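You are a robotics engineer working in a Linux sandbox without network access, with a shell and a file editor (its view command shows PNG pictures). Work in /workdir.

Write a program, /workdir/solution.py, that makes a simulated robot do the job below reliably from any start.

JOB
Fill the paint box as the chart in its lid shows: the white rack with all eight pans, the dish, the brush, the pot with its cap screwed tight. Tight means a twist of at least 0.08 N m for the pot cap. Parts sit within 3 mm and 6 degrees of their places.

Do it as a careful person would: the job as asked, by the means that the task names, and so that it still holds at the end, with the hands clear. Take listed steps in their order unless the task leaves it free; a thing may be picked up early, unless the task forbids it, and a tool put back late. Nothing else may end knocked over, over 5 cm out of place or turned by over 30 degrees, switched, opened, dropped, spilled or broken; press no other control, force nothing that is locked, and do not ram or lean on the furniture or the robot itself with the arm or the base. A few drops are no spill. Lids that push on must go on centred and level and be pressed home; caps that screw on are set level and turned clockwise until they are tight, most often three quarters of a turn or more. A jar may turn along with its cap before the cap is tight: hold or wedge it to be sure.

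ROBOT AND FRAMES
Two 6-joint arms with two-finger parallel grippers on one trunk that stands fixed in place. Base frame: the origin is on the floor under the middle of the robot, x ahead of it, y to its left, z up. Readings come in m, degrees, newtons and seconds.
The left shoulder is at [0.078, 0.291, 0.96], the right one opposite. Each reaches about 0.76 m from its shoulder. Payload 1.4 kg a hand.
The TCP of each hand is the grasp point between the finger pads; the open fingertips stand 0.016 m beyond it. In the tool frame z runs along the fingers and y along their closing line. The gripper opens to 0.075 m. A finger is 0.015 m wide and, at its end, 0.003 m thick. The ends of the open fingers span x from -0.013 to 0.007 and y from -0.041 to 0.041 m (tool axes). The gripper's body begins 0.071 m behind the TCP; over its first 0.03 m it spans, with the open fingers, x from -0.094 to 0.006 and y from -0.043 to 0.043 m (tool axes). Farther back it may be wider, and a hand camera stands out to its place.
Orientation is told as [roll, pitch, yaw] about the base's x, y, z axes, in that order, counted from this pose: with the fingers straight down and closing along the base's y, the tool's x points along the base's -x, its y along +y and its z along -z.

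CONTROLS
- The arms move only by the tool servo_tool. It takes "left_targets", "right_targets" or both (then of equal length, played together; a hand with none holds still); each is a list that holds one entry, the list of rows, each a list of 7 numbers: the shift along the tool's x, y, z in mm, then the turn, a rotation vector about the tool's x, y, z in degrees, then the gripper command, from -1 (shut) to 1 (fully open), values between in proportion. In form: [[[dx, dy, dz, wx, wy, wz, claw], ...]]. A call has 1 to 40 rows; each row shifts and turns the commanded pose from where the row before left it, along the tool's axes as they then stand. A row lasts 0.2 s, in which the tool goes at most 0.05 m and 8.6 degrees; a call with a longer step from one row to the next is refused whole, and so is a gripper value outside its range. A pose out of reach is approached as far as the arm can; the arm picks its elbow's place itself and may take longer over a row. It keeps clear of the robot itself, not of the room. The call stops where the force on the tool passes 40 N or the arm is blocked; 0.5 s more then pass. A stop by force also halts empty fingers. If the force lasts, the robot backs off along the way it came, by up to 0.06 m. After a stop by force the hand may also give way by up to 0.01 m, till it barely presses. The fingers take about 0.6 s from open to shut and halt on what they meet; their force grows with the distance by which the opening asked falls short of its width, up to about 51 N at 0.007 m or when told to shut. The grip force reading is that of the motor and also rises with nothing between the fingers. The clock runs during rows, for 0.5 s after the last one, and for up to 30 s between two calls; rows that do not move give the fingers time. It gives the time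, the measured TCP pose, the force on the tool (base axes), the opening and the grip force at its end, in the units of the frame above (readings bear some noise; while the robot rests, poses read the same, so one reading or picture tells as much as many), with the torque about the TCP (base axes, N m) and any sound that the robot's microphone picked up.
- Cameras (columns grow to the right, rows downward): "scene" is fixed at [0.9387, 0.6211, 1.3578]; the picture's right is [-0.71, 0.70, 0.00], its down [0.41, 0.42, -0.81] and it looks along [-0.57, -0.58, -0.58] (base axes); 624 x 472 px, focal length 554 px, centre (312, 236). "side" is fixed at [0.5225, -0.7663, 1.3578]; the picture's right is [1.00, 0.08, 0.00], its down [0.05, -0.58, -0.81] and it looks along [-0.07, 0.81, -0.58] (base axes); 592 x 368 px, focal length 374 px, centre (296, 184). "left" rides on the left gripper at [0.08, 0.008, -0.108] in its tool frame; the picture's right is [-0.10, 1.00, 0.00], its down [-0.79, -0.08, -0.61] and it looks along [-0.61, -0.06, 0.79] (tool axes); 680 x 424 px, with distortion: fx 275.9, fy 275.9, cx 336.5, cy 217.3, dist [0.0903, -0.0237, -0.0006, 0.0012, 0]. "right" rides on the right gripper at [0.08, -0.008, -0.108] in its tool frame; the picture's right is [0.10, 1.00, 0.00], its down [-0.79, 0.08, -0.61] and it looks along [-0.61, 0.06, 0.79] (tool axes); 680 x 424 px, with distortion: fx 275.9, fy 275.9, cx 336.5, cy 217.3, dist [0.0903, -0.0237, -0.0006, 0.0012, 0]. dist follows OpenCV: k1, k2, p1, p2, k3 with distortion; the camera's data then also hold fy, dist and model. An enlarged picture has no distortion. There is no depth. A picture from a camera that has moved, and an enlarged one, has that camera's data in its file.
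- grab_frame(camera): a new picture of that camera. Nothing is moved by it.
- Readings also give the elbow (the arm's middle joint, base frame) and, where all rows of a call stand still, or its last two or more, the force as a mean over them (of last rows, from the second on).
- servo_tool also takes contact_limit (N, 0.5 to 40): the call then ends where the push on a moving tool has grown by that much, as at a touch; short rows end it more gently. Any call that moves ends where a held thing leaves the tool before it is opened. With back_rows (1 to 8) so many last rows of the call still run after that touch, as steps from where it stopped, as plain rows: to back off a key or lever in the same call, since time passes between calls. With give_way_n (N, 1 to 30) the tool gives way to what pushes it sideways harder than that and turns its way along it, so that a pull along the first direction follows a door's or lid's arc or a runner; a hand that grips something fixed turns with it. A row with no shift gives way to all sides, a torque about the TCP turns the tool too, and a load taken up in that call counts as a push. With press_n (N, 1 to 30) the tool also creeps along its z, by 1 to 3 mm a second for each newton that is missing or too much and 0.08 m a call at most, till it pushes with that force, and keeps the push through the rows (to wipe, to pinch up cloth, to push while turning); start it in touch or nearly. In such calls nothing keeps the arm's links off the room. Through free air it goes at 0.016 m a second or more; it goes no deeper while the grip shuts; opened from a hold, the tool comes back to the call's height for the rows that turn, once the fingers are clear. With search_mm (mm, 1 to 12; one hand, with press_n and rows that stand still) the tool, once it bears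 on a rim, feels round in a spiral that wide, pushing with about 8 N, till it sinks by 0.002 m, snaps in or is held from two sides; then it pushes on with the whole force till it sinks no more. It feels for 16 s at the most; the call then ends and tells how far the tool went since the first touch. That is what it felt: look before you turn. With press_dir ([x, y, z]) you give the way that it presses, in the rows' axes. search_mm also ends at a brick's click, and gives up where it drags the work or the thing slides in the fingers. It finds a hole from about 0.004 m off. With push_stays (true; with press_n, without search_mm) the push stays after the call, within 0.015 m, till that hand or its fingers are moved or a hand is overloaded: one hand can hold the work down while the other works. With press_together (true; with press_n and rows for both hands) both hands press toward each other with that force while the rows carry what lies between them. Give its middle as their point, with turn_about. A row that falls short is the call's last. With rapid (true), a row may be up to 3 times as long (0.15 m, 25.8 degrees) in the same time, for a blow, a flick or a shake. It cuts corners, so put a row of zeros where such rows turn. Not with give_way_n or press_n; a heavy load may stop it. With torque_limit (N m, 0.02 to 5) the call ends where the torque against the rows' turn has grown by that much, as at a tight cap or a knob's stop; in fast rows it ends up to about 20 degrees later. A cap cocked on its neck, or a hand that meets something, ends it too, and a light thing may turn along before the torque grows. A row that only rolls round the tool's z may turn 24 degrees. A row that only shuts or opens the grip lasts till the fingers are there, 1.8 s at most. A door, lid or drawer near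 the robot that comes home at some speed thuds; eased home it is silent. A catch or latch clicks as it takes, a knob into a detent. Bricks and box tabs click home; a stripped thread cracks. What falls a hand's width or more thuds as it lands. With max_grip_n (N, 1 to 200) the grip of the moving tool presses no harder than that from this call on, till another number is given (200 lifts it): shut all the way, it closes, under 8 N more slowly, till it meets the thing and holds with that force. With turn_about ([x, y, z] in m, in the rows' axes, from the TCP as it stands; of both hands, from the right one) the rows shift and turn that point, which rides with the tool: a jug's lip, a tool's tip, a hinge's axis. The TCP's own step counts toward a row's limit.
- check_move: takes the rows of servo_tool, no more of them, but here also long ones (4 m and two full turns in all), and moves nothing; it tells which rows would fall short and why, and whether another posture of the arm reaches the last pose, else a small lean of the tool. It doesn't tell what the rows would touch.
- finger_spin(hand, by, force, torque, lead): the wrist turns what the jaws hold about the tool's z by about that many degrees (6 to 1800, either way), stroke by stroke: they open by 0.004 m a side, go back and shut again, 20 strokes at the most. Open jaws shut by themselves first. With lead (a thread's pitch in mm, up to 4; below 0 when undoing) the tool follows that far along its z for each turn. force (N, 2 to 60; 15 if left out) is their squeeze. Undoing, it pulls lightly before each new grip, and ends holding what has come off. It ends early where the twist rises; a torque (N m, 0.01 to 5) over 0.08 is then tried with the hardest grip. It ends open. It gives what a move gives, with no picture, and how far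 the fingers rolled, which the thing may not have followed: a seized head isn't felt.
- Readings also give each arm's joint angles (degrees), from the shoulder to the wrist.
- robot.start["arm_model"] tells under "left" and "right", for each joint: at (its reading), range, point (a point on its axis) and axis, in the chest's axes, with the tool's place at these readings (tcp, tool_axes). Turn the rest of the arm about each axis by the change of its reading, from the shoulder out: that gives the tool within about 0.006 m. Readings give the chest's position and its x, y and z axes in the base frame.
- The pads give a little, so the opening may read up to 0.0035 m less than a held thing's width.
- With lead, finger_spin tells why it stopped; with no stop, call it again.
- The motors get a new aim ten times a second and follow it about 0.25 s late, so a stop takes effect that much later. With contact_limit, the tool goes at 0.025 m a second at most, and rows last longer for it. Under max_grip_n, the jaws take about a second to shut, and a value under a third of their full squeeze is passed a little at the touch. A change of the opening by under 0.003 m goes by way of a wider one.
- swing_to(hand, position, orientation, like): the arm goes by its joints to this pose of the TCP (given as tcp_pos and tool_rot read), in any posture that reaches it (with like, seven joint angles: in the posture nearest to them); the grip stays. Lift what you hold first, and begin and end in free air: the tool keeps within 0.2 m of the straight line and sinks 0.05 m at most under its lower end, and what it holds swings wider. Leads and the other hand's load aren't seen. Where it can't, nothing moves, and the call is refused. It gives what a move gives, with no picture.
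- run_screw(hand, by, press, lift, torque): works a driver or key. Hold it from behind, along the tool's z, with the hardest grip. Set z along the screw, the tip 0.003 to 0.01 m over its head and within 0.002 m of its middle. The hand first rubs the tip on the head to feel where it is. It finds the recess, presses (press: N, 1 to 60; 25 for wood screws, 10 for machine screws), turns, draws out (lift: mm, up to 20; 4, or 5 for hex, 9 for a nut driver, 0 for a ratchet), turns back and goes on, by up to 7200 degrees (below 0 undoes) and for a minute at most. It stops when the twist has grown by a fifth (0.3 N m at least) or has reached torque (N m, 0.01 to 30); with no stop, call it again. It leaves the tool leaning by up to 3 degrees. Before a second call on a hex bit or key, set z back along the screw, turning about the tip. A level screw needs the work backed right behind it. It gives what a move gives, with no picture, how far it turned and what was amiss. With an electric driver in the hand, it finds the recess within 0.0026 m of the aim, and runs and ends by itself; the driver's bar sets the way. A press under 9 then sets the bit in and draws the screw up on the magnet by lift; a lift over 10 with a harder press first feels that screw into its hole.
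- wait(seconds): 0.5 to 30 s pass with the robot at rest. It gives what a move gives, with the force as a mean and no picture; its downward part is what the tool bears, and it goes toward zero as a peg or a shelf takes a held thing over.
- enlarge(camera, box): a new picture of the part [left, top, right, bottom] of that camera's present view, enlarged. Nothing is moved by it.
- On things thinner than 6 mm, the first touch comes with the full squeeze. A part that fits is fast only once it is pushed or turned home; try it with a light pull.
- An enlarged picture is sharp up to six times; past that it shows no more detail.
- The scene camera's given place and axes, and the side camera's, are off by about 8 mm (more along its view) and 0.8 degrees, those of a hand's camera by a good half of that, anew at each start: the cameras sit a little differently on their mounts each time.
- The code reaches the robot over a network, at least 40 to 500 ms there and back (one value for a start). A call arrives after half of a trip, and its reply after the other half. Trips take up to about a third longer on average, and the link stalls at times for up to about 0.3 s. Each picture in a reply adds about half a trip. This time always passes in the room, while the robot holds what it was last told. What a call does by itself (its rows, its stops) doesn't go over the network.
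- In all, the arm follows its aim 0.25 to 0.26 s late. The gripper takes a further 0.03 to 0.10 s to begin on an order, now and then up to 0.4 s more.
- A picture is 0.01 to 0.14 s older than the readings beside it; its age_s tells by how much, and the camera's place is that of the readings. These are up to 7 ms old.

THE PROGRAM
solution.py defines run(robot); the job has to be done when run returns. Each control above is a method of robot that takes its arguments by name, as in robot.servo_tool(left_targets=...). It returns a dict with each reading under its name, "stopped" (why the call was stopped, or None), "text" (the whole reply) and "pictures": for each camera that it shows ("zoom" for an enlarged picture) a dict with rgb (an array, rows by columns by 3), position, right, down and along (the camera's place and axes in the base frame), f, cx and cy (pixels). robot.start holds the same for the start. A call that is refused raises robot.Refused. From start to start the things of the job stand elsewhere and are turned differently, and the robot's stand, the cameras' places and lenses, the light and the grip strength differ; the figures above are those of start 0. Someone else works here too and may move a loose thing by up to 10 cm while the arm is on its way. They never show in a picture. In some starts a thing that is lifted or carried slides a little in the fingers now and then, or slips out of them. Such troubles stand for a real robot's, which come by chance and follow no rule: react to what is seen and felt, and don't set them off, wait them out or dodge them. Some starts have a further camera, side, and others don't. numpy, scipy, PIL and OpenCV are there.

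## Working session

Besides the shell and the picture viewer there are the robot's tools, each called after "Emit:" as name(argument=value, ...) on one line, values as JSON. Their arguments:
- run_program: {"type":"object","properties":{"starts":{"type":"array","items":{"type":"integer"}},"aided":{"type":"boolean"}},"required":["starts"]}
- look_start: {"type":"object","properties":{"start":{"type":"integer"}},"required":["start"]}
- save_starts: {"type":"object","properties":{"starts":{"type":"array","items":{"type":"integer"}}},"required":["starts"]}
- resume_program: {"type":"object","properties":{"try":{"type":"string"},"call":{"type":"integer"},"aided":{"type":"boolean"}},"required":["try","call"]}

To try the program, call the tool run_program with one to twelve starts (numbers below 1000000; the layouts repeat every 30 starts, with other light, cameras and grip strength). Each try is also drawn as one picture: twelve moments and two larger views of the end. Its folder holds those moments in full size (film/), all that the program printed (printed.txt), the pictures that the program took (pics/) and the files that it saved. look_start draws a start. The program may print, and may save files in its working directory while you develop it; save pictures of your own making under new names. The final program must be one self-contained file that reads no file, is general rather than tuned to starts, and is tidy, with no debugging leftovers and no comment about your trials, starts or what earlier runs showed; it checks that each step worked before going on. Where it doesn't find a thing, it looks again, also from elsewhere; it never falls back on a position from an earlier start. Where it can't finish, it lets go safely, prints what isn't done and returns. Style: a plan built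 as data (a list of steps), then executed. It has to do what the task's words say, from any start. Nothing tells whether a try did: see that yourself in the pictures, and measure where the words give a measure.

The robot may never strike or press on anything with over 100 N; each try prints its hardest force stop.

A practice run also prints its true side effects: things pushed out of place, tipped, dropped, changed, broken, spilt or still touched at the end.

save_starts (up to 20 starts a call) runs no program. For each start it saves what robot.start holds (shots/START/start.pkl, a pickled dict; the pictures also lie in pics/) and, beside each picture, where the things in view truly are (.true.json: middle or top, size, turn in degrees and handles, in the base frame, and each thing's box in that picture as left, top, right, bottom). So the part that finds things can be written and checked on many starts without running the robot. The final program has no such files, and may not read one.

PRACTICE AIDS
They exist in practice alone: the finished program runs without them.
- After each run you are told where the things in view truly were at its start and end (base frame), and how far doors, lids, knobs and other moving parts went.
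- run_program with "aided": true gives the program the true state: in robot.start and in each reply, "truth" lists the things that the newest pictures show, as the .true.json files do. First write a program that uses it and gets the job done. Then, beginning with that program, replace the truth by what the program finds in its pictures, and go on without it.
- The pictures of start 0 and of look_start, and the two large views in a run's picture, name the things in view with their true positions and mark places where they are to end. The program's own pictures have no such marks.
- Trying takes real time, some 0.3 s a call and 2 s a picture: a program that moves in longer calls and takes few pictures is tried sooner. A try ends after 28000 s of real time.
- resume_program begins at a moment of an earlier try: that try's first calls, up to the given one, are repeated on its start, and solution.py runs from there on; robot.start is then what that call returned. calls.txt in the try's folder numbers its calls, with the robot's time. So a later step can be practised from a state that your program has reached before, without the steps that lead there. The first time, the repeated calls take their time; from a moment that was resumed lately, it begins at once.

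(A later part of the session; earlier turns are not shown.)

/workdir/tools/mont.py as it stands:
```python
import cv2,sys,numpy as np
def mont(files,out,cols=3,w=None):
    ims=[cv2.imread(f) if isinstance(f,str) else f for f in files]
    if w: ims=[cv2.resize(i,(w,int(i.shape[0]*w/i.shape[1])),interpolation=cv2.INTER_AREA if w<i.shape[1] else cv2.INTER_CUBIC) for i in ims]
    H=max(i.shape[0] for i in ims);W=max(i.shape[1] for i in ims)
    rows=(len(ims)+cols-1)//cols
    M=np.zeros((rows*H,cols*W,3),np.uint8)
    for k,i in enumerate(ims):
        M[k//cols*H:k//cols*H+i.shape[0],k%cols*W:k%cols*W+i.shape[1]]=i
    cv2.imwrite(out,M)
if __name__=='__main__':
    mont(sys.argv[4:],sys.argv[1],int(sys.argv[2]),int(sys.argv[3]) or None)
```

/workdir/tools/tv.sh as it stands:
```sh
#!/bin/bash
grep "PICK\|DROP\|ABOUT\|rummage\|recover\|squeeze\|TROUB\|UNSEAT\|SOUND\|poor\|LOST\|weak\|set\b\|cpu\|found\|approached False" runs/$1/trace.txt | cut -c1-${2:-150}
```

Emit:
run_program(starts=[124,126,131,135,136,137,139,132], aided=true)

```text
start 124: the program ran to its end; ended at 1089 s after 518 calls; force stops 0; side effects: none; picture: runs/028_start124/film.png
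truly, at the start (base frame, m): paint box middle [0.459, 0.016, 0.773], turned -90.0 degrees; pan rack middle [0.49, 0.301, 0.774], turned -89.0 degrees; yellow paint pan middle [0.371, 0.387, 0.768], turned 148.0 degrees; orange paint pan middle [0.324, 0.26, 0.768], turned 34.0 degrees; red paint pan middle [0.548, 0.419, 0.768], turned 0.0 degrees; pink paint pan middle [0.392, 0.19, 0.768], turned -62.0 degrees; purple paint pan middle [0.318, 0.369, 0.768], turned 27.0 degrees; blue paint pan middle [0.379, 0.323, 0.768], turned 21.0 degrees; green paint pan middle [0.385, 0.255, 0.768], turned -31.0 degrees; black paint pan middle [0.337, 0.087, 0.768], turned 15.0 degrees; mixing dish middle [0.463, -0.225, 0.768], turned 74.0 degrees; water pot middle [0.341, -0.003, 0.774], turned 76.0 degrees; paint brush middle [0.339, -0.191, 0.766], turned -96.0 degrees; pot cap middle [0.573, -0.218, 0.766], turned -65.0 degrees; folded glasses middle [0.578, 0.22, 0.781], turned -86.0 degrees; paint box lid middle [0.572, 0.017, 0.836], turned to 110.0 degrees (shut 0.0, open 110.0)
truly, at the end (base frame, m): paint box middle [0.459, 0.016, 0.773], turned -90.0 degrees; pan rack middle [0.499, 0.016, 0.782], turned -90.0 degrees; yellow paint pan middle [0.498, 0.114, 0.78], turned 90.0 degrees; orange paint pan middle [0.499, 0.088, 0.78], turned 90.0 degrees; red paint pan middle [0.499, 0.063, 0.78], turned 90.0 degrees; pink paint pan middle [0.499, 0.037, 0.78], turned -90.0 degrees; purple paint pan middle [0.499, -0.004, 0.78], turned -89.0 degrees; blue paint pan middle [0.499, -0.029, 0.78], turned 90.0 degrees; green paint pan middle [0.499, -0.055, 0.78], turned -90.0 degrees; black paint pan middle [0.5, -0.08, 0.78], turned 90.0 degrees; mixing dish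 middle [0.452, -0.014, 0.776], turned 90.0 degrees; water pot middle [0.438, 0.101, 0.782], turned 90.0 degrees; paint brush middle [0.411, -0.014, 0.782], turned -90.0 degrees; pot cap middle [0.438, 0.101, 0.794], turned 10.0 degrees; gold star middle [0.39, -0.39, 0.782], turned -91.0 degrees; cross beam middle [0.36, -0.535, 0.765], turned -86.0 degrees
truly, parts that move: paint box lid turns from 0 (shut) to 110 (open) degrees: 110 at the start, 110 to 110 on the way, 110 at the end
The box is filled and the cap is tight.

start 126: the program ran to its end; ended at 1231 s after 537 calls; force stops 1, the hardest at 40 N; side effects: none; picture: runs/028_start126/film.png
truly, at the start (base frame, m): paint box middle [0.433, -0.184, 0.773], turned -91.0 degrees; pan rack middle [0.508, 0.083, 0.774], turned -90.0 degrees; yellow paint pan middle [0.435, 0.058, 0.768], turned 40.0 degrees; orange paint pan middle [0.371, 0.003, 0.768], turned -74.0 degrees; red paint pan middle [0.439, 0.169, 0.768], turned 99.0 degrees; pink paint pan middle [0.338, 0.084, 0.768], turned -70.0 degrees; purple paint pan middle [0.307, 0.183, 0.768], turned 39.0 degrees; blue paint pan middle [0.346, 0.134, 0.768], turned 101.0 degrees; green paint pan middle [0.32, -0.16, 0.768], turned -36.0 degrees; black paint pan middle [0.389, 0.202, 0.768], turned -110.0 degrees; mixing dish middle [0.506, -0.428, 0.768], turned 59.0 degrees; water pot middle [0.634, -0.374, 0.774], turned -163.0 degrees; paint brush middle [0.317, -0.35, 0.766], turned -99.0 degrees; pot cap middle [0.397, -0.401, 0.766], turned -14.0 degrees; paint box lid middle [0.546, -0.187, 0.836], turned to 110.0 degrees (shut 0.0, open 110.0); folded glasses middle [0.578, 0.02, 0.781], turned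 -86.0 degrees
truly, at the end (base frame, m): paint box middle [0.433, -0.184, 0.773], turned -91.0 degrees; pan rack middle [0.473, -0.186, 0.782], turned -91.0 degrees; yellow paint pan middle [0.475, -0.088, 0.78], turned -91.0 degrees; orange paint pan middle [0.474, -0.114, 0.78], turned -91.0 degrees; red paint pan middle [0.474, -0.139, 0.78], turned 89.0 degrees; pink paint pan middle [0.474, -0.165, 0.78], turned -91.0 degrees; purple paint pan middle [0.549, 0.125, 0.768], turned 98.0 degrees; blue paint pan middle [0.472, -0.231, 0.78], turned 89.0 degrees; green paint pan middle [0.472, -0.257, 0.78], turned 89.0 degrees; black paint pan middle [0.471, -0.282, 0.78], turned -91.0 degrees; mixing dish middle [0.425, -0.214, 0.776], turned 89.0 degrees; water pot middle [0.414, -0.099, 0.782], turned 178.0 degrees; paint brush middle [0.385, -0.213, 0.782], turned -91.0 degrees; pot cap middle [0.414, -0.099, 0.794], turned 59.0 degrees; gold star middle [0.39, -0.59, 0.782], turned -91.0 degrees; turntable middle [0.51, -0.595, 0.858], turned -87.0 degrees
truly, parts that move: paint box lid turns from 0 (shut) to 110 (open) degrees: 110 at the start, 110 to 110 on the way, 110 at the end
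Not done: purple

start 131: the program ran to its end; ended at 1004 s after 561 calls; force stops 0; side effects: none; picture: runs/028_start131/film.png
truly, at the start (base frame, m): paint box middle [0.459, -0.141, 0.773], turned -87.0 degrees; pan rack middle [0.491, 0.144, 0.774], turned -85.0 degrees; yellow paint pan middle [0.333, -0.104, 0.768], turned 61.0 degrees; orange paint pan middle [0.413, 0.197, 0.768], turned -114.0 degrees; red paint pan middle [0.322, -0.043, 0.768], turned -162.0 degrees; pink paint pan middle [0.347, 0.254, 0.768], turned 1.0 degrees; purple paint pan middle [0.31, 0.036, 0.768], turned 18.0 degrees; blue paint pan middle [0.356, 0.204, 0.768], turned -179.0 degrees; green paint pan middle [0.377, 0.034, 0.768], turned -21.0 degrees; black paint pan middle [0.405, 0.103, 0.768], turned 99.0 degrees; mixing dish middle [0.494, -0.365, 0.768], turned -80.0 degrees; water pot middle [0.416, -0.36, 0.774], turned 38.0 degrees; paint brush middle [0.341, -0.321, 0.766], turned -104.0 degrees; pot cap middle [0.568, -0.368, 0.766], turned 158.0 degrees; paint box lid middle [0.572, -0.136, 0.836], turned to 110.0 degrees (shut 0.0, open 110.0); folded glasses middle [0.578, 0.07, 0.781], turned -86.0 degrees
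truly, at the end (base frame, m): paint box middle [0.459, -0.141, 0.773], turned -87.0 degrees; pan rack middle [0.499, -0.139, 0.782], turned -87.0 degrees; yellow paint pan middle [0.494, -0.043, 0.78], turned 93.0 degrees; orange paint pan middle [0.495, -0.068, 0.78], turned -87.0 degrees; red paint pan middle [0.496, -0.094, 0.78], turned -87.0 degrees; pink paint pan middle [0.498, -0.119, 0.78], turned -87.0 degrees; purple paint pan middle [0.5, -0.16, 0.78], turned -87.0 degrees; blue paint pan middle [0.501, -0.186, 0.78], turned 93.0 degrees; green paint pan middle [0.502, -0.211, 0.78], turned 93.0 degrees; black paint pan middle [0.504, -0.237, 0.78], turned 93.0 degrees; mixing dish middle [0.453, -0.171, 0.776], turned -88.0 degrees; water pot middle [0.434, -0.057, 0.782], turned 92.0 degrees; paint brush middle [0.412, -0.173, 0.782], turned -87.0 degrees; pot cap middle [0.434, -0.057, 0.794], turned -125.0 degrees; gold star middle [0.39, -0.54, 0.782], turned -91.0 degrees; turntable middle [0.51, -0.545, 0.858], turned -87.0 degrees
truly, parts that move: paint box lid turns from 0 (shut) to 110 (open) degrees: 110 at the start, 110 to 110 on the way, 110 at the end
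The box is filled and the cap is tight.

start 135: the program ran to its end; ended at 865 s after 494 calls; force stops 0; side effects: none; picture: runs/028_start135/film.png
truly, at the start (base frame, m): paint box middle [0.499, -0.007, 0.773], turned -88.0 degrees; pan rack middle [0.551, 0.297, 0.774], turned -82.0 degrees; yellow paint pan middle [0.439, 0.215, 0.768], turned -99.0 degrees; orange paint pan middle [0.476, 0.162, 0.768], turned -137.0 degrees; red paint pan middle [0.38, 0.041, 0.768], turned -141.0 degrees; pink paint pan middle [0.375, 0.208, 0.768], turned 31.0 degrees; purple paint pan middle [0.474, 0.284, 0.768], turned 0.0 degrees; blue paint pan middle [0.358, 0.361, 0.768], turned 94.0 degrees; green paint pan middle [0.358, 0.157, 0.768], turned -57.0 degrees; black paint pan middle [0.379, -0.012, 0.768], turned -81.0 degrees; mixing dish middle [0.657, -0.303, 0.768], turned 127.0 degrees; water pot middle [0.361, -0.183, 0.774], turned -97.0 degrees; paint brush middle [0.482, -0.239, 0.766], turned -111.0 degrees; pot cap middle [0.378, -0.106, 0.766], turned -154.0 degrees; paint box lid middle [0.612, -0.002, 0.836], turned to 110.0 degrees (shut 0.0, open 110.0); gold star middle [0.44, -0.44, 0.782], turned -91.0 degrees
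truly, at the end (base frame, m): paint box middle [0.499, -0.006, 0.773], turned -88.0 degrees; pan rack middle [0.538, -0.005, 0.782], turned -88.0 degrees; yellow paint pan middle [0.534, 0.093, 0.78], turned -88.0 degrees; orange paint pan middle [0.535, 0.067, 0.78], turned -88.0 degrees; red paint pan middle [0.537, 0.042, 0.78], turned -88.0 degrees; pink paint pan middle [0.538, 0.016, 0.78], turned -88.0 degrees; purple paint pan middle [0.539, -0.025, 0.78], turned -88.0 degrees; blue paint pan middle [0.54, -0.05, 0.78], turned 92.0 degrees; green paint pan middle [0.541, -0.076, 0.78], turned -88.0 degrees; black paint pan middle [0.542, -0.102, 0.78], turned -88.0 degrees; mixing dish middle [0.492, -0.036, 0.776], turned 92.0 degrees; water pot middle [0.475, 0.078, 0.782], turned 2.0 degrees; paint brush middle [0.453, -0.038, 0.782], turned -88.0 degrees; pot cap middle [0.475, 0.078, 0.794], turned -91.0 degrees; gold star middle [0.44, -0.44, 0.782], turned -91.0 degrees; cross beam middle [0.41, -0.585, 0.765], turned -86.0 degrees
truly, parts that move: paint box lid turns from 0 (shut) to 110 (open) degrees: 110 at the start, 110 to 110 on the way, 110 at the end
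The box is filled and the cap is tight.

start 136: the program ran to its end; ended at 1251 s after 586 calls; force stops 0; side effects: none; picture: runs/028_start136/film.png
truly, at the start (base frame, m): paint box middle [0.499, 0.024, 0.773], turned -91.0 degrees; pan rack middle [0.54, 0.315, 0.774], turned -101.0 degrees; yellow paint pan middle [0.398, 0.201, 0.768], turned 47.0 degrees; orange paint pan middle [0.457, 0.267, 0.768], turned -99.0 degrees; red paint pan middle [0.364, 0.406, 0.768], turned 116.0 degrees; pink paint pan middle [0.389, 0.349, 0.768], turned -91.0 degrees; purple paint pan middle [0.462, 0.315, 0.768], turned -71.0 degrees; blue paint pan middle [0.378, 0.285, 0.768], turned -124.0 degrees; green paint pan middle [0.372, -0.082, 0.768], turned -21.0 degrees; black paint pan middle [0.373, 0.135, 0.768], turned -112.0 degrees; mixing dish middle [0.639, -0.28, 0.768], turned 18.0 degrees; water pot middle [0.377, 0.055, 0.774], turned -50.0 degrees; paint brush middle [0.428, -0.26, 0.766], turned -130.0 degrees; pot cap middle [0.62, -0.102, 0.766], turned -48.0 degrees; gold star middle [0.44, -0.39, 0.782], turned -91.0 degrees; cross beam middle [0.41, -0.535, 0.765], turned -86.0 degrees
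truly, at the end (base frame, m): paint box middle [0.496, 0.027, 0.773], turned -90.0 degrees; pan rack middle [0.535, 0.028, 0.782], turned -90.0 degrees; yellow paint pan middle [0.535, 0.125, 0.78], turned 90.0 degrees; orange paint pan middle [0.535, 0.099, 0.78], turned -90.0 degrees; red paint pan middle [0.535, 0.074, 0.78], turned 90.0 degrees; pink paint pan middle [0.535, 0.048, 0.78], turned -90.0 degrees; purple paint pan middle [0.535, 0.007, 0.78], turned 90.0 degrees; blue paint pan middle [0.535, -0.018, 0.78], turned -90.0 degrees; green paint pan middle [0.535, -0.044, 0.78], turned 90.0 degrees; black paint pan middle [0.535, -0.069, 0.78], turned -90.0 degrees; mixing dish middle [0.488, -0.002, 0.776], turned 90.0 degrees; water pot middle [0.474, 0.113, 0.782], turned 0.0 degrees; paint brush middle [0.447, -0.003, 0.782], turned -90.0 degrees; pot cap middle [0.474, 0.113, 0.794], turned 72.0 degrees; gold star middle [0.44, -0.39, 0.782], turned -91.0 degrees; cross beam middle [0.41, -0.535, 0.765], turned -86.0 degrees
truly, parts that move: paint box lid turns from 0 (shut) to 110 (open) degrees: 110 at the start, 110 to 110 on the way, 110 at the end
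The box is filled and the cap is tight.

start 137: the program ran to its end; ended at 1050 s after 479 calls; force stops 0; side effects: none; picture: runs/028_start137/film.png
truly, at the start (base frame, m): paint box middle [0.445, -0.03, 0.773], turned -90.0 degrees; pan rack middle [0.49, 0.251, 0.774], turned -99.0 degrees; yellow paint pan middle [0.346, 0.141, 0.768], turned 154.0 degrees; orange paint pan middle [0.332, 0.285, 0.768], turned 65.0 degrees; red paint pan middle [0.414, 0.308, 0.768], turned 29.0 degrees; pink paint pan middle [0.322, -0.023, 0.768], turned -150.0 degrees; purple paint pan middle [0.318, 0.215, 0.768], turned 69.0 degrees; blue paint pan middle [0.352, 0.372, 0.768], turned 100.0 degrees; green paint pan middle [0.333, -0.082, 0.768], turned 154.0 degrees; black paint pan middle [0.412, 0.194, 0.768], turned -36.0 degrees; mixing dish middle [0.531, -0.259, 0.768], turned 85.0 degrees; water pot middle [0.332, -0.381, 0.774], turned 40.0 degrees; paint brush middle [0.329, -0.231, 0.766], turned -95.0 degrees; pot cap middle [0.436, -0.211, 0.766], turned -78.0 degrees; folded glasses middle [0.578, 0.17, 0.781], turned -86.0 degrees; paint box lid middle [0.558, -0.03, 0.836], turned to 110.0 degrees (shut 0.0, open 110.0)
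truly, at the end (base frame, m): paint box middle [0.445, -0.03, 0.773], turned -90.0 degrees; pan rack middle [0.484, -0.03, 0.782], turned -90.0 degrees; yellow paint pan middle [0.484, 0.067, 0.78], turned -90.0 degrees; orange paint pan middle [0.484, 0.042, 0.78], turned 90.0 degrees; red paint pan middle [0.484, 0.016, 0.78], turned 90.0 degrees; pink paint pan middle [0.484, -0.009, 0.78], turned -90.0 degrees; purple paint pan middle [0.484, -0.05, 0.78], turned -90.0 degrees; blue paint pan middle [0.484, -0.076, 0.78], turned 90.0 degrees; green paint pan middle [0.484, -0.101, 0.78], turned -90.0 degrees; black paint pan middle [0.484, -0.127, 0.78], turned -90.0 degrees; mixing dish middle [0.437, -0.06, 0.776], turned 90.0 degrees; water pot middle [0.424, 0.055, 0.782], turned 89.0 degrees; paint brush middle [0.397, -0.06, 0.782], turned -90.0 degrees; pot cap middle [0.424, 0.055, 0.794], turned -24.0 degrees; gold star middle [0.39, -0.44, 0.782], turned -91.0 degrees; cross beam middle [0.36, -0.585, 0.765], turned -86.0 degrees
truly, parts that move: paint box lid turns from 0 (shut) to 110 (open) degrees: 110 at the start, 110 to 110 on the way, 110 at the end
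The box is filled and the cap is tight.

start 139: the program ran to its end; ended at 993 s after 529 calls; force stops 0; side effects: none; picture: runs/028_start139/film.png
truly, at the start (base frame, m): paint box middle [0.449, -0.113, 0.773], turned -90.0 degrees; pan rack middle [0.487, 0.188, 0.774], turned -93.0 degrees; yellow paint pan middle [0.327, 0.111, 0.768], turned -2.0 degrees; orange paint pan middle [0.37, 0.056, 0.768], turned 7.0 degrees; red paint pan middle [0.393, 0.182, 0.768], turned -76.0 degrees; pink paint pan middle [0.346, -0.245, 0.768], turned -2.0 degrees; purple paint pan middle [0.379, 0.116, 0.768], turned -35.0 degrees; blue paint pan middle [0.554, 0.196, 0.768], turned -48.0 degrees; green paint pan middle [0.332, -0.017, 0.768], turned 11.0 degrees; black paint pan middle [0.33, 0.26, 0.768], turned 19.0 degrees; mixing dish middle [0.424, -0.315, 0.768], turned 98.0 degrees; water pot middle [0.582, -0.259, 0.774], turned -91.0 degrees; paint brush middle [0.354, -0.386, 0.766], turned -84.0 degrees; pot cap middle [0.519, -0.446, 0.766], turned -140.0 degrees; paint box lid middle [0.562, -0.113, 0.836], turned to 110.0 degrees (shut 0.0, open 110.0); folded glasses middle [0.578, 0.07, 0.781], turned -86.0 degrees
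truly, at the end (base frame, m): paint box middle [0.449, -0.113, 0.773], turned -90.0 degrees; pan rack middle [0.488, -0.113, 0.782], turned -90.0 degrees; yellow paint pan middle [0.488, -0.016, 0.78], turned 90.0 degrees; orange paint pan middle [0.488, -0.041, 0.78], turned 90.0 degrees; red paint pan middle [0.488, -0.067, 0.78], turned -90.0 degrees; pink paint pan middle [0.488, -0.092, 0.78], turned 90.0 degrees; purple paint pan middle [0.488, -0.133, 0.78], turned -90.0 degrees; blue paint pan middle [0.488, -0.159, 0.78], turned -90.0 degrees; green paint pan middle [0.488, -0.184, 0.78], turned 90.0 degrees; black paint pan middle [0.488, -0.21, 0.78], turned -90.0 degrees; mixing dish middle [0.441, -0.142, 0.776], turned 90.0 degrees; water pot middle [0.428, -0.027, 0.782], turned -1.0 degrees; paint brush middle [0.4, -0.142, 0.782], turned -90.0 degrees; pot cap middle [0.428, -0.027, 0.794], turned -51.0 degrees; gold star middle [0.39, -0.54, 0.782], turned -91.0 degrees; cross beam middle [0.36, -0.685, 0.765], turned -86.0 degrees
truly, parts that move: paint box lid turns from 0 (shut) to 110 (open) degrees: 110 at the start, 110 to 110 on the way, 110 at the end
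The box is filled and the cap is tight.

start 132: the program ran to its end; ended at 1297 s after 615 calls; force stops 0; side effects: none; picture: runs/028_start132/film.png
truly, at the start (base frame, m): paint box middle [0.59, -0.102, 0.773], turned -94.0 degrees; pan rack middle [0.623, 0.182, 0.774], turned -89.0 degrees; yellow paint pan middle [0.685, 0.188, 0.768], turned 156.0 degrees; orange paint pan middle [0.573, 0.165, 0.768], turned -169.0 degrees; red paint pan middle [0.474, 0.199, 0.768], turned -144.0 degrees; pink paint pan middle [0.493, 0.144, 0.768], turned 87.0 degrees; purple paint pan middle [0.536, 0.076, 0.768], turned -170.0 degrees; blue paint pan middle [0.464, 0.093, 0.768], turned 27.0 degrees; green paint pan middle [0.455, 0.003, 0.768], turned 137.0 degrees; black paint pan middle [0.475, -0.093, 0.768], turned -108.0 degrees; mixing dish middle [0.758, -0.355, 0.768], turned 147.0 degrees; water pot middle [0.56, -0.432, 0.774], turned 32.0 degrees; paint brush middle [0.468, -0.357, 0.766], turned -98.0 degrees; pot cap middle [0.652, -0.353, 0.766], turned -19.0 degrees; gold star middle [0.54, -0.54, 0.782], turned -91.0 degrees; cross beam middle [0.51, -0.685, 0.765], turned -86.0 degrees
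truly, at the end (base frame, m): paint box middle [0.59, -0.102, 0.773], turned -94.0 degrees; pan rack middle [0.629, -0.104, 0.782], turned -94.0 degrees; yellow paint pan middle [0.635, -0.008, 0.78], turned -94.0 degrees; orange paint pan middle [0.634, -0.033, 0.78], turned -94.0 degrees; red paint pan middle [0.632, -0.058, 0.78], turned -94.0 degrees; pink paint pan middle [0.631, -0.084, 0.78], turned 86.0 degrees; purple paint pan middle [0.628, -0.124, 0.78], turned -94.0 degrees; blue paint pan middle [0.627, -0.15, 0.78], turned 86.0 degrees; green paint pan middle [0.625, -0.176, 0.78], turned 86.0 degrees; black paint pan middle [0.623, -0.201, 0.78], turned -94.0 degrees; mixing dish middle [0.58, -0.132, 0.776], turned -94.0 degrees; water pot middle [0.574, -0.016, 0.782], turned 86.0 degrees; paint brush middle [0.54, -0.129, 0.782], turned -94.0 degrees; pot cap middle [0.574, -0.016, 0.794], turned -37.0 degrees; gold star middle [0.54, -0.54, 0.782], turned -91.0 degrees; cross beam middle [0.51, -0.685, 0.765], turned -86.0 degrees
truly, parts that move: paint box lid turns from 0 (shut) to 110 (open) degrees: 110 at the start, 110 to 110 on the way, 110 at the end
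The box is filled and the cap is tight.
```

```bash
cd /workdir && cat runs/028_start126/printed.txt && tools/tv.sh 028_start126 220 | head -120; cat tools/tw.sh
```

```text
Not done: purple
[5 9]    found box [ 457. -181.] err [24.1  2.9  3.6] z 0.773 tilt 0
[5 9]    found rack [519.  89.] err [10.6  6.3  3.1] z 0.774 tilt 0
[6 9]    found yellow [445.  59.] err [9.8 1.3 3.9] z 0.768 tilt 0
[6 9]    found orange [384.  -0.] err [13.5 -3.1  3.1] z 0.768 tilt 0
[6 9]    found red [442. 172.] err [2.7 3.4 3.4] z 0.768 tilt 0
[6 9]    found pink [346.  79.] err [ 7.9 -5.2  4.4] z 0.768 tilt 0
[6 9]    found purple [309. 176.] err [ 2.4 -7.2  4.2] z 0.768 tilt 0
[6 9]    found blue [352. 129.] err [ 5.9 -4.7  3.8] z 0.768 tilt 0
[6 9]    found green [ 344. -167.] err [23.9 -7.   2.9] z 0.768 tilt 0
[6 9]    found black [391. 200.] err [ 1.8 -1.6  2.8] z 0.768 tilt 0
[7 9]    found dish [ 527. -424.] err [20.6  3.5  2.1] z 0.768 tilt 0
[7 9]    found stand [ 536. -589.] 
[7 9]    found brush [ 335. -354.] err [17.6 -3.6  2.8] z 0.766 tilt 15
[7 9]    found cap [ 416. -401.] err [19.2 -0.3  0. ] z 0.766 tilt 0
[11 26]    found pot [ 637. -372.] err [3.3 2.3 2.7] z 0.774 tilt 0
[15 39] PICK pink left w 30 lean 8 cost 1.1 2.3  q [ 39.  33. 107.  35.  88. -26.]
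[18 50]    weak box q0.35 c0.87 s0.36 err [ 5.1 -3.  -0. ] z 0.773 tilt 0
[18 50]    poor pink 0.00 1.00
[18 50]    LOST pink q0.00 c0.25 s1.00 err [ 4.9 47.9 -2.6] z 0.768 tilt 0
[18 50]    found pink [341.  30.] err [ 3.9 -3.2 -0.1] z 0.768 tilt 0
[18 50]  approached False err [ 3.9 -3.2 -0.1] z 0.768 tilt 0
[18 50] PICK pink left w 30 lean 8 cost 1.2 2.3  q [ 45.  39.  97.  38.  89. -18.]
[20 54]    weak box q0.47 c0.92 s0.40 err [ 4.8 -3.  -0. ] z 0.773 tilt 0
[39 95] PICK purple left w 30 lean 16 cost 2.9 2.5  q [ 27.  17. 133.  25. 107.  69.]
[75 205]  recover purple the left arm was stopped: stopped in row 4 (left hand): the force on the tool passed its limit at 40 N (the readings are from after the stop); the commanded pose is now the measured one
[76 207]  set down at [420.  90.] 45
[79 211] TROUBLE the left arm was stopped: stopped in row 4 (left hand): the force on the tool passed its limit at 40 N (the readings are from after the stop); the commanded pose is now the measured one
[79 211]  ABOUT purple err [  2.7 -43.5  -6.3] z 0.768 tilt 180
[81 219]    rummage purple [np.float64(0.92), np.float64(0.92), np.float64(0.92), np.float64(0.92), np.float64(0.92), np.float64(0.59)]
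[84 226]    rummage borne out purple found err [ 6.  -6.2 -1. ] z 0.768 tilt 180 tilt 179 z 0.766
[84 226] TROUBLE no way to bring the purple to its place
[84 226] PICK red left w 19 lean 16 cost 1.4 1.9  q [ 20.  37. 102.  29. 100.  32.]
[110 282] PICK blue left w 19 lean 16 cost 1.3 2.6  q [ 32.  25. 121.  24. 103.  45.]
[132 330] PICK orange left w 30 lean 8 cost 1.3 1.8  q [ 45.  48.  81.  46.  88. -25.]
[152 376] PICK green left w 19 lean 24 cost 3.3 2.6  q [ 57.  66.  45.  61.  70. -63.]
[190 458] PICK yellow left w 30 lean 8 cost 1.6 1.8  q [ 31.  50.  76.  53. 100.  75.]
[220 524] PICK black left w 19 lean 24 cost 1.7 3.5  q [ 17.  21. 130.   7.  91.   1.]
[250 590] TROUBLE no way to bring the purple to its place
[250 590] PICK rack right w 10.6 lean 36 cost 4.4 2.6  q [ 45.  66.  47.  39. 113.  38.]
[279 668] PICK dish right w 46 lean 8 cost 1.5 1.1  q [-17.  55.  68.  50.  91.  14.]
[304 726] PICK brush right w 11.5 lean 0 cost 1.6 1.2  q [ -2.  19. 135.  27.  89. -83.]
[326 778] PICK pot right w 40 lean 30 cost 3.0 2.3  q [-10.  63.  55.  35.  76. -24.]
[351 845] PICK cap right w 37 lean 8 cost 1.1 2.4  q [-17.  33. 109.  31.  89.  -3.]
[388 926] PICK cap right w 37 lean 8 cost 2.4 2.4  q [ 30.  39.  90.  45.  84. -29.]
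[530 1191] TROUBLE no way to bring the purple to its place
[530 1191] TROUBLE no way to bring the purple to its place
[530 1191] TROUBLE no way to bring the purple to its place
[533 1207] TROUBLE no way to bring the purple to its place
[533 1207] TROUBLE no way to bring the purple to its place
[533 1207] TROUBLE no way to bring the purple to its place
[537 1230] cpu 111
#!/bin/bash
awk -F'[][ ]' -v a=$2 -v b=$3 '$2>=a && $2<=b' runs/$1/trace.txt | grep -v "surprise" | cut -c1-${4:-150}
```

View /workdir/runs/028_start126/film.png

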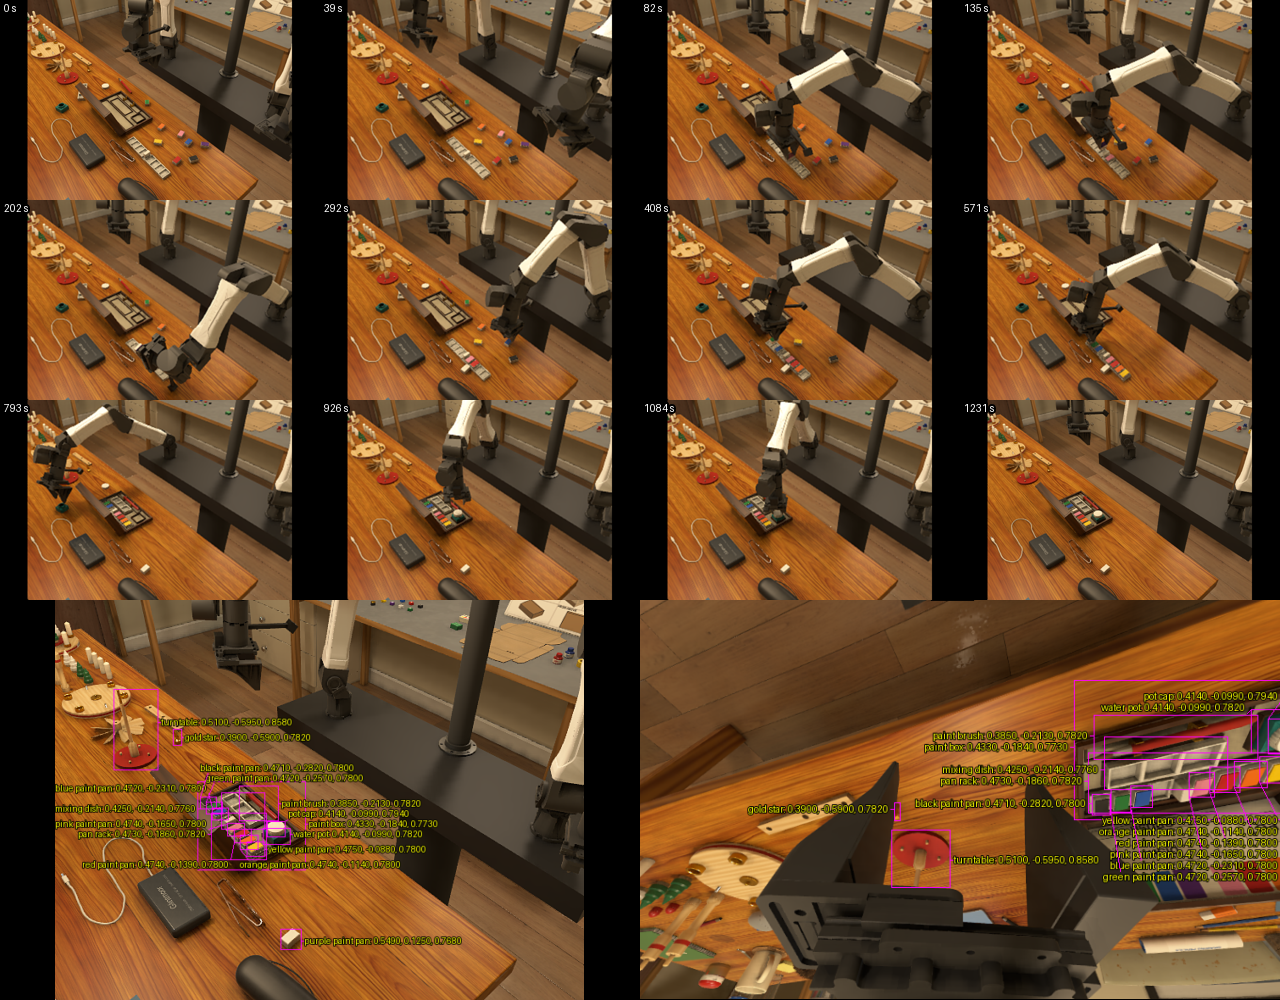

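```bash
cd /workdir && awk -F'[][ ]' '$2>=39 && $2<=84' runs/028_start126/trace.txt | cut -c1-200; sed -n 40,82p runs/028_start126/calls.txt | cut -c1-200; cat tools/r1.py; cat tools/im.py
```

```text
[39 95]    surprise 0.2
[39 95]  SEAT pink q0.82 c1.00 s0.99 [ 0.1 -0.1  0.1  0.3  0.1  0.1] true [0.  0.5 0.2] yaw 0 tilt 0
[39 95] PICK purple left w 30 lean 16 cost 2.9 2.5  q [ 27.  17. 133.  25. 107.  69.]
[42 107]  approached True err [ 5.6 -3.6 -0. ] z 0.768 tilt 0
[50 125]  held w 29.2 in hand [-0.41 -0.01 -0.33  0.01 -0.41 -0.05]
[54 136]   sight [ 0.5 -0.5 31.4 -0.5  0.6  0.2] q [0.72, 0.67] true [ 0.  -1.5 31.2] yaw 0 tilt 1
[56 141]   sight [ 0.1 -0.1  9.3  0.2  0.2  0. ] q [0.68, 0.56] true [ 0.  -0.5  9.2] yaw 0 tilt 1
[59 149]   press moved [ 0.3 -0.3  0.6 -0.1 -0.1  0.1] F [0.6, -1.1, 7.1]
[60 149]   sight [ 0.8 -5.4  6.5 29.3  0.2 -0.9] q [0.66, 0.55] true [ 0.4 -0.5  0.2] yaw 1 tilt 1
[60 149]    surprise 16.5
[60 149]    surprise 0.4
[62 158]   sight [-0.6 -0.3  4.8 45.  -0.5 -2. ] q [0.61, 0.83] true [0.  2.5 3.2] yaw 0 tilt 29
[70 175]   settle 8 [ -6.5  -5.4 -29.6 -19.6  -3.7   2.9]
[75 205]  recover purple the left arm was stopped: stopped in row 4 (left hand): the force on the tool passed its limit at 40 N (the readings are from after the stop); the commanded pose is now the me
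[76 207]  set down at [420.  90.] 45
[79 211] TROUBLE the left arm was stopped: stopped in row 4 (left hand): the force on the tool passed its limit at 40 N (the readings are from after the stop); the commanded pose is now the measured o
[79 211]  ABOUT purple err [  2.7 -43.5  -6.3] z 0.768 tilt 180
[81 219]    rummage purple [np.float64(0.92), np.float64(0.92), np.float64(0.92), np.float64(0.92), np.float64(0.92), np.float64(0.59)]
[84 226]    rummage borne out purple found err [ 6.  -6.2 -1. ] z 0.768 tilt 180 tilt 179 z 0.766
[84 226] TROUBLE no way to bring the purple to its place
[84 226] PICK red left w 19 lean 16 cost 1.4 1.9  q [ 20.  37. 102.  29. 100.  32.]
40 106.1 s servo_tool
41 107.3 s servo_tool
42 107.7 s grab_frame
43 111.4 s servo_tool
44 114.0 s servo_tool
45 114.5 s enlarge
46 116.8 s servo_tool
47 118.8 s servo_tool
48 120.8 s servo_tool
49 122.3 s servo_tool
50 125.4 s servo_tool
51 134.6 s servo_tool
52 135.8 s servo_tool
53 136.3 s grab_frame
54 137.5 s enlarge
55 141.2 s servo_tool
56 141.7 s enlarge
57 145.4 s servo_tool
58 147.3 s servo_tool
59 148.9 s servo_tool
60 149.5 s enlarge
61 157.8 s servo_tool
62 158.2 s enlarge
63 160.9 s servo_tool
64 162.8 s servo_tool
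65 164.8 s servo_tool
66 166.8 s servo_tool
67 168.8 s servo_tool
68 170.8 s servo_tool
69 172.8 s servo_tool
70 174.8 s servo_tool
71 183.9 s servo_tool
72 192.9 s servo_tool
73 201.9 s servo_tool
74 203.5 s servo_tool
75 204.7 s swing_to
76 207.3 s servo_tool
77 209.7 s servo_tool
78 211.3 s servo_tool
79 211.7 s grab_frame
80 218.8 s servo_tool
81 219.2 s grab_frame
82 226.4 s servo_tool
import sys; sys.path.insert(0,'/workdir/dev')
from rec import *
run=sys.argv[1];a,b=int(sys.argv[2]),int(sys.argv[3]);hand=sys.argv[4];names=sys.argv[5:]
L=load(run)
for i in range(a,min(b+1,len(L))):
    n,k,r=L[i]
    tr={t['name']:t for t in r.get('truth',[])}
    s=' | '.join('%s %s y%s t%s'%(x[:9],tr[y]['centre'],tr[y]['yaw'],tr[y]['tilt']) for x in names for y in tr if y==x)
    rows=k.get(hand+'_targets',[[]])[0]
    print(i,n,len(rows),{a:b for a,b in k.items() if 'targ' not in a and a!='box'},r.get('clock'),r.get(hand+'_tcp_pos'),'F',r.get(hand+'_wrist_force'),'T',r.get(hand+'_torque'),'w',r.get(hand+'_width'),r.get('heard',''),s) if 'clock' in r else print(i,n,s)
"""im.py RUN n n n n -> /tmp/a.png"""
import sys,cv2,numpy as np,glob
sys.path.insert(0,'/workdir/tools')
from mont import mont
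ims=[]
for a in sys.argv[1:]:
    if '_' in a: run=a;continue
    fs=sorted(glob.glob(f'/workdir/runs/{run}/dbg/*.jpg'));f=min(fs,key=lambda f:abs(int(f[-8:-4])-int(a)))
    im=cv2.resize(cv2.imread(f),(600,374));cv2.putText(im,run[4:]+' '+f[-8:-4],(5,18),0,.6,(255,255,255),2);ims.append(im)
mont(ims,'/tmp/a.png',2 if len(ims)<=4 else 3,600 if len(ims)<=4 else 500)
```

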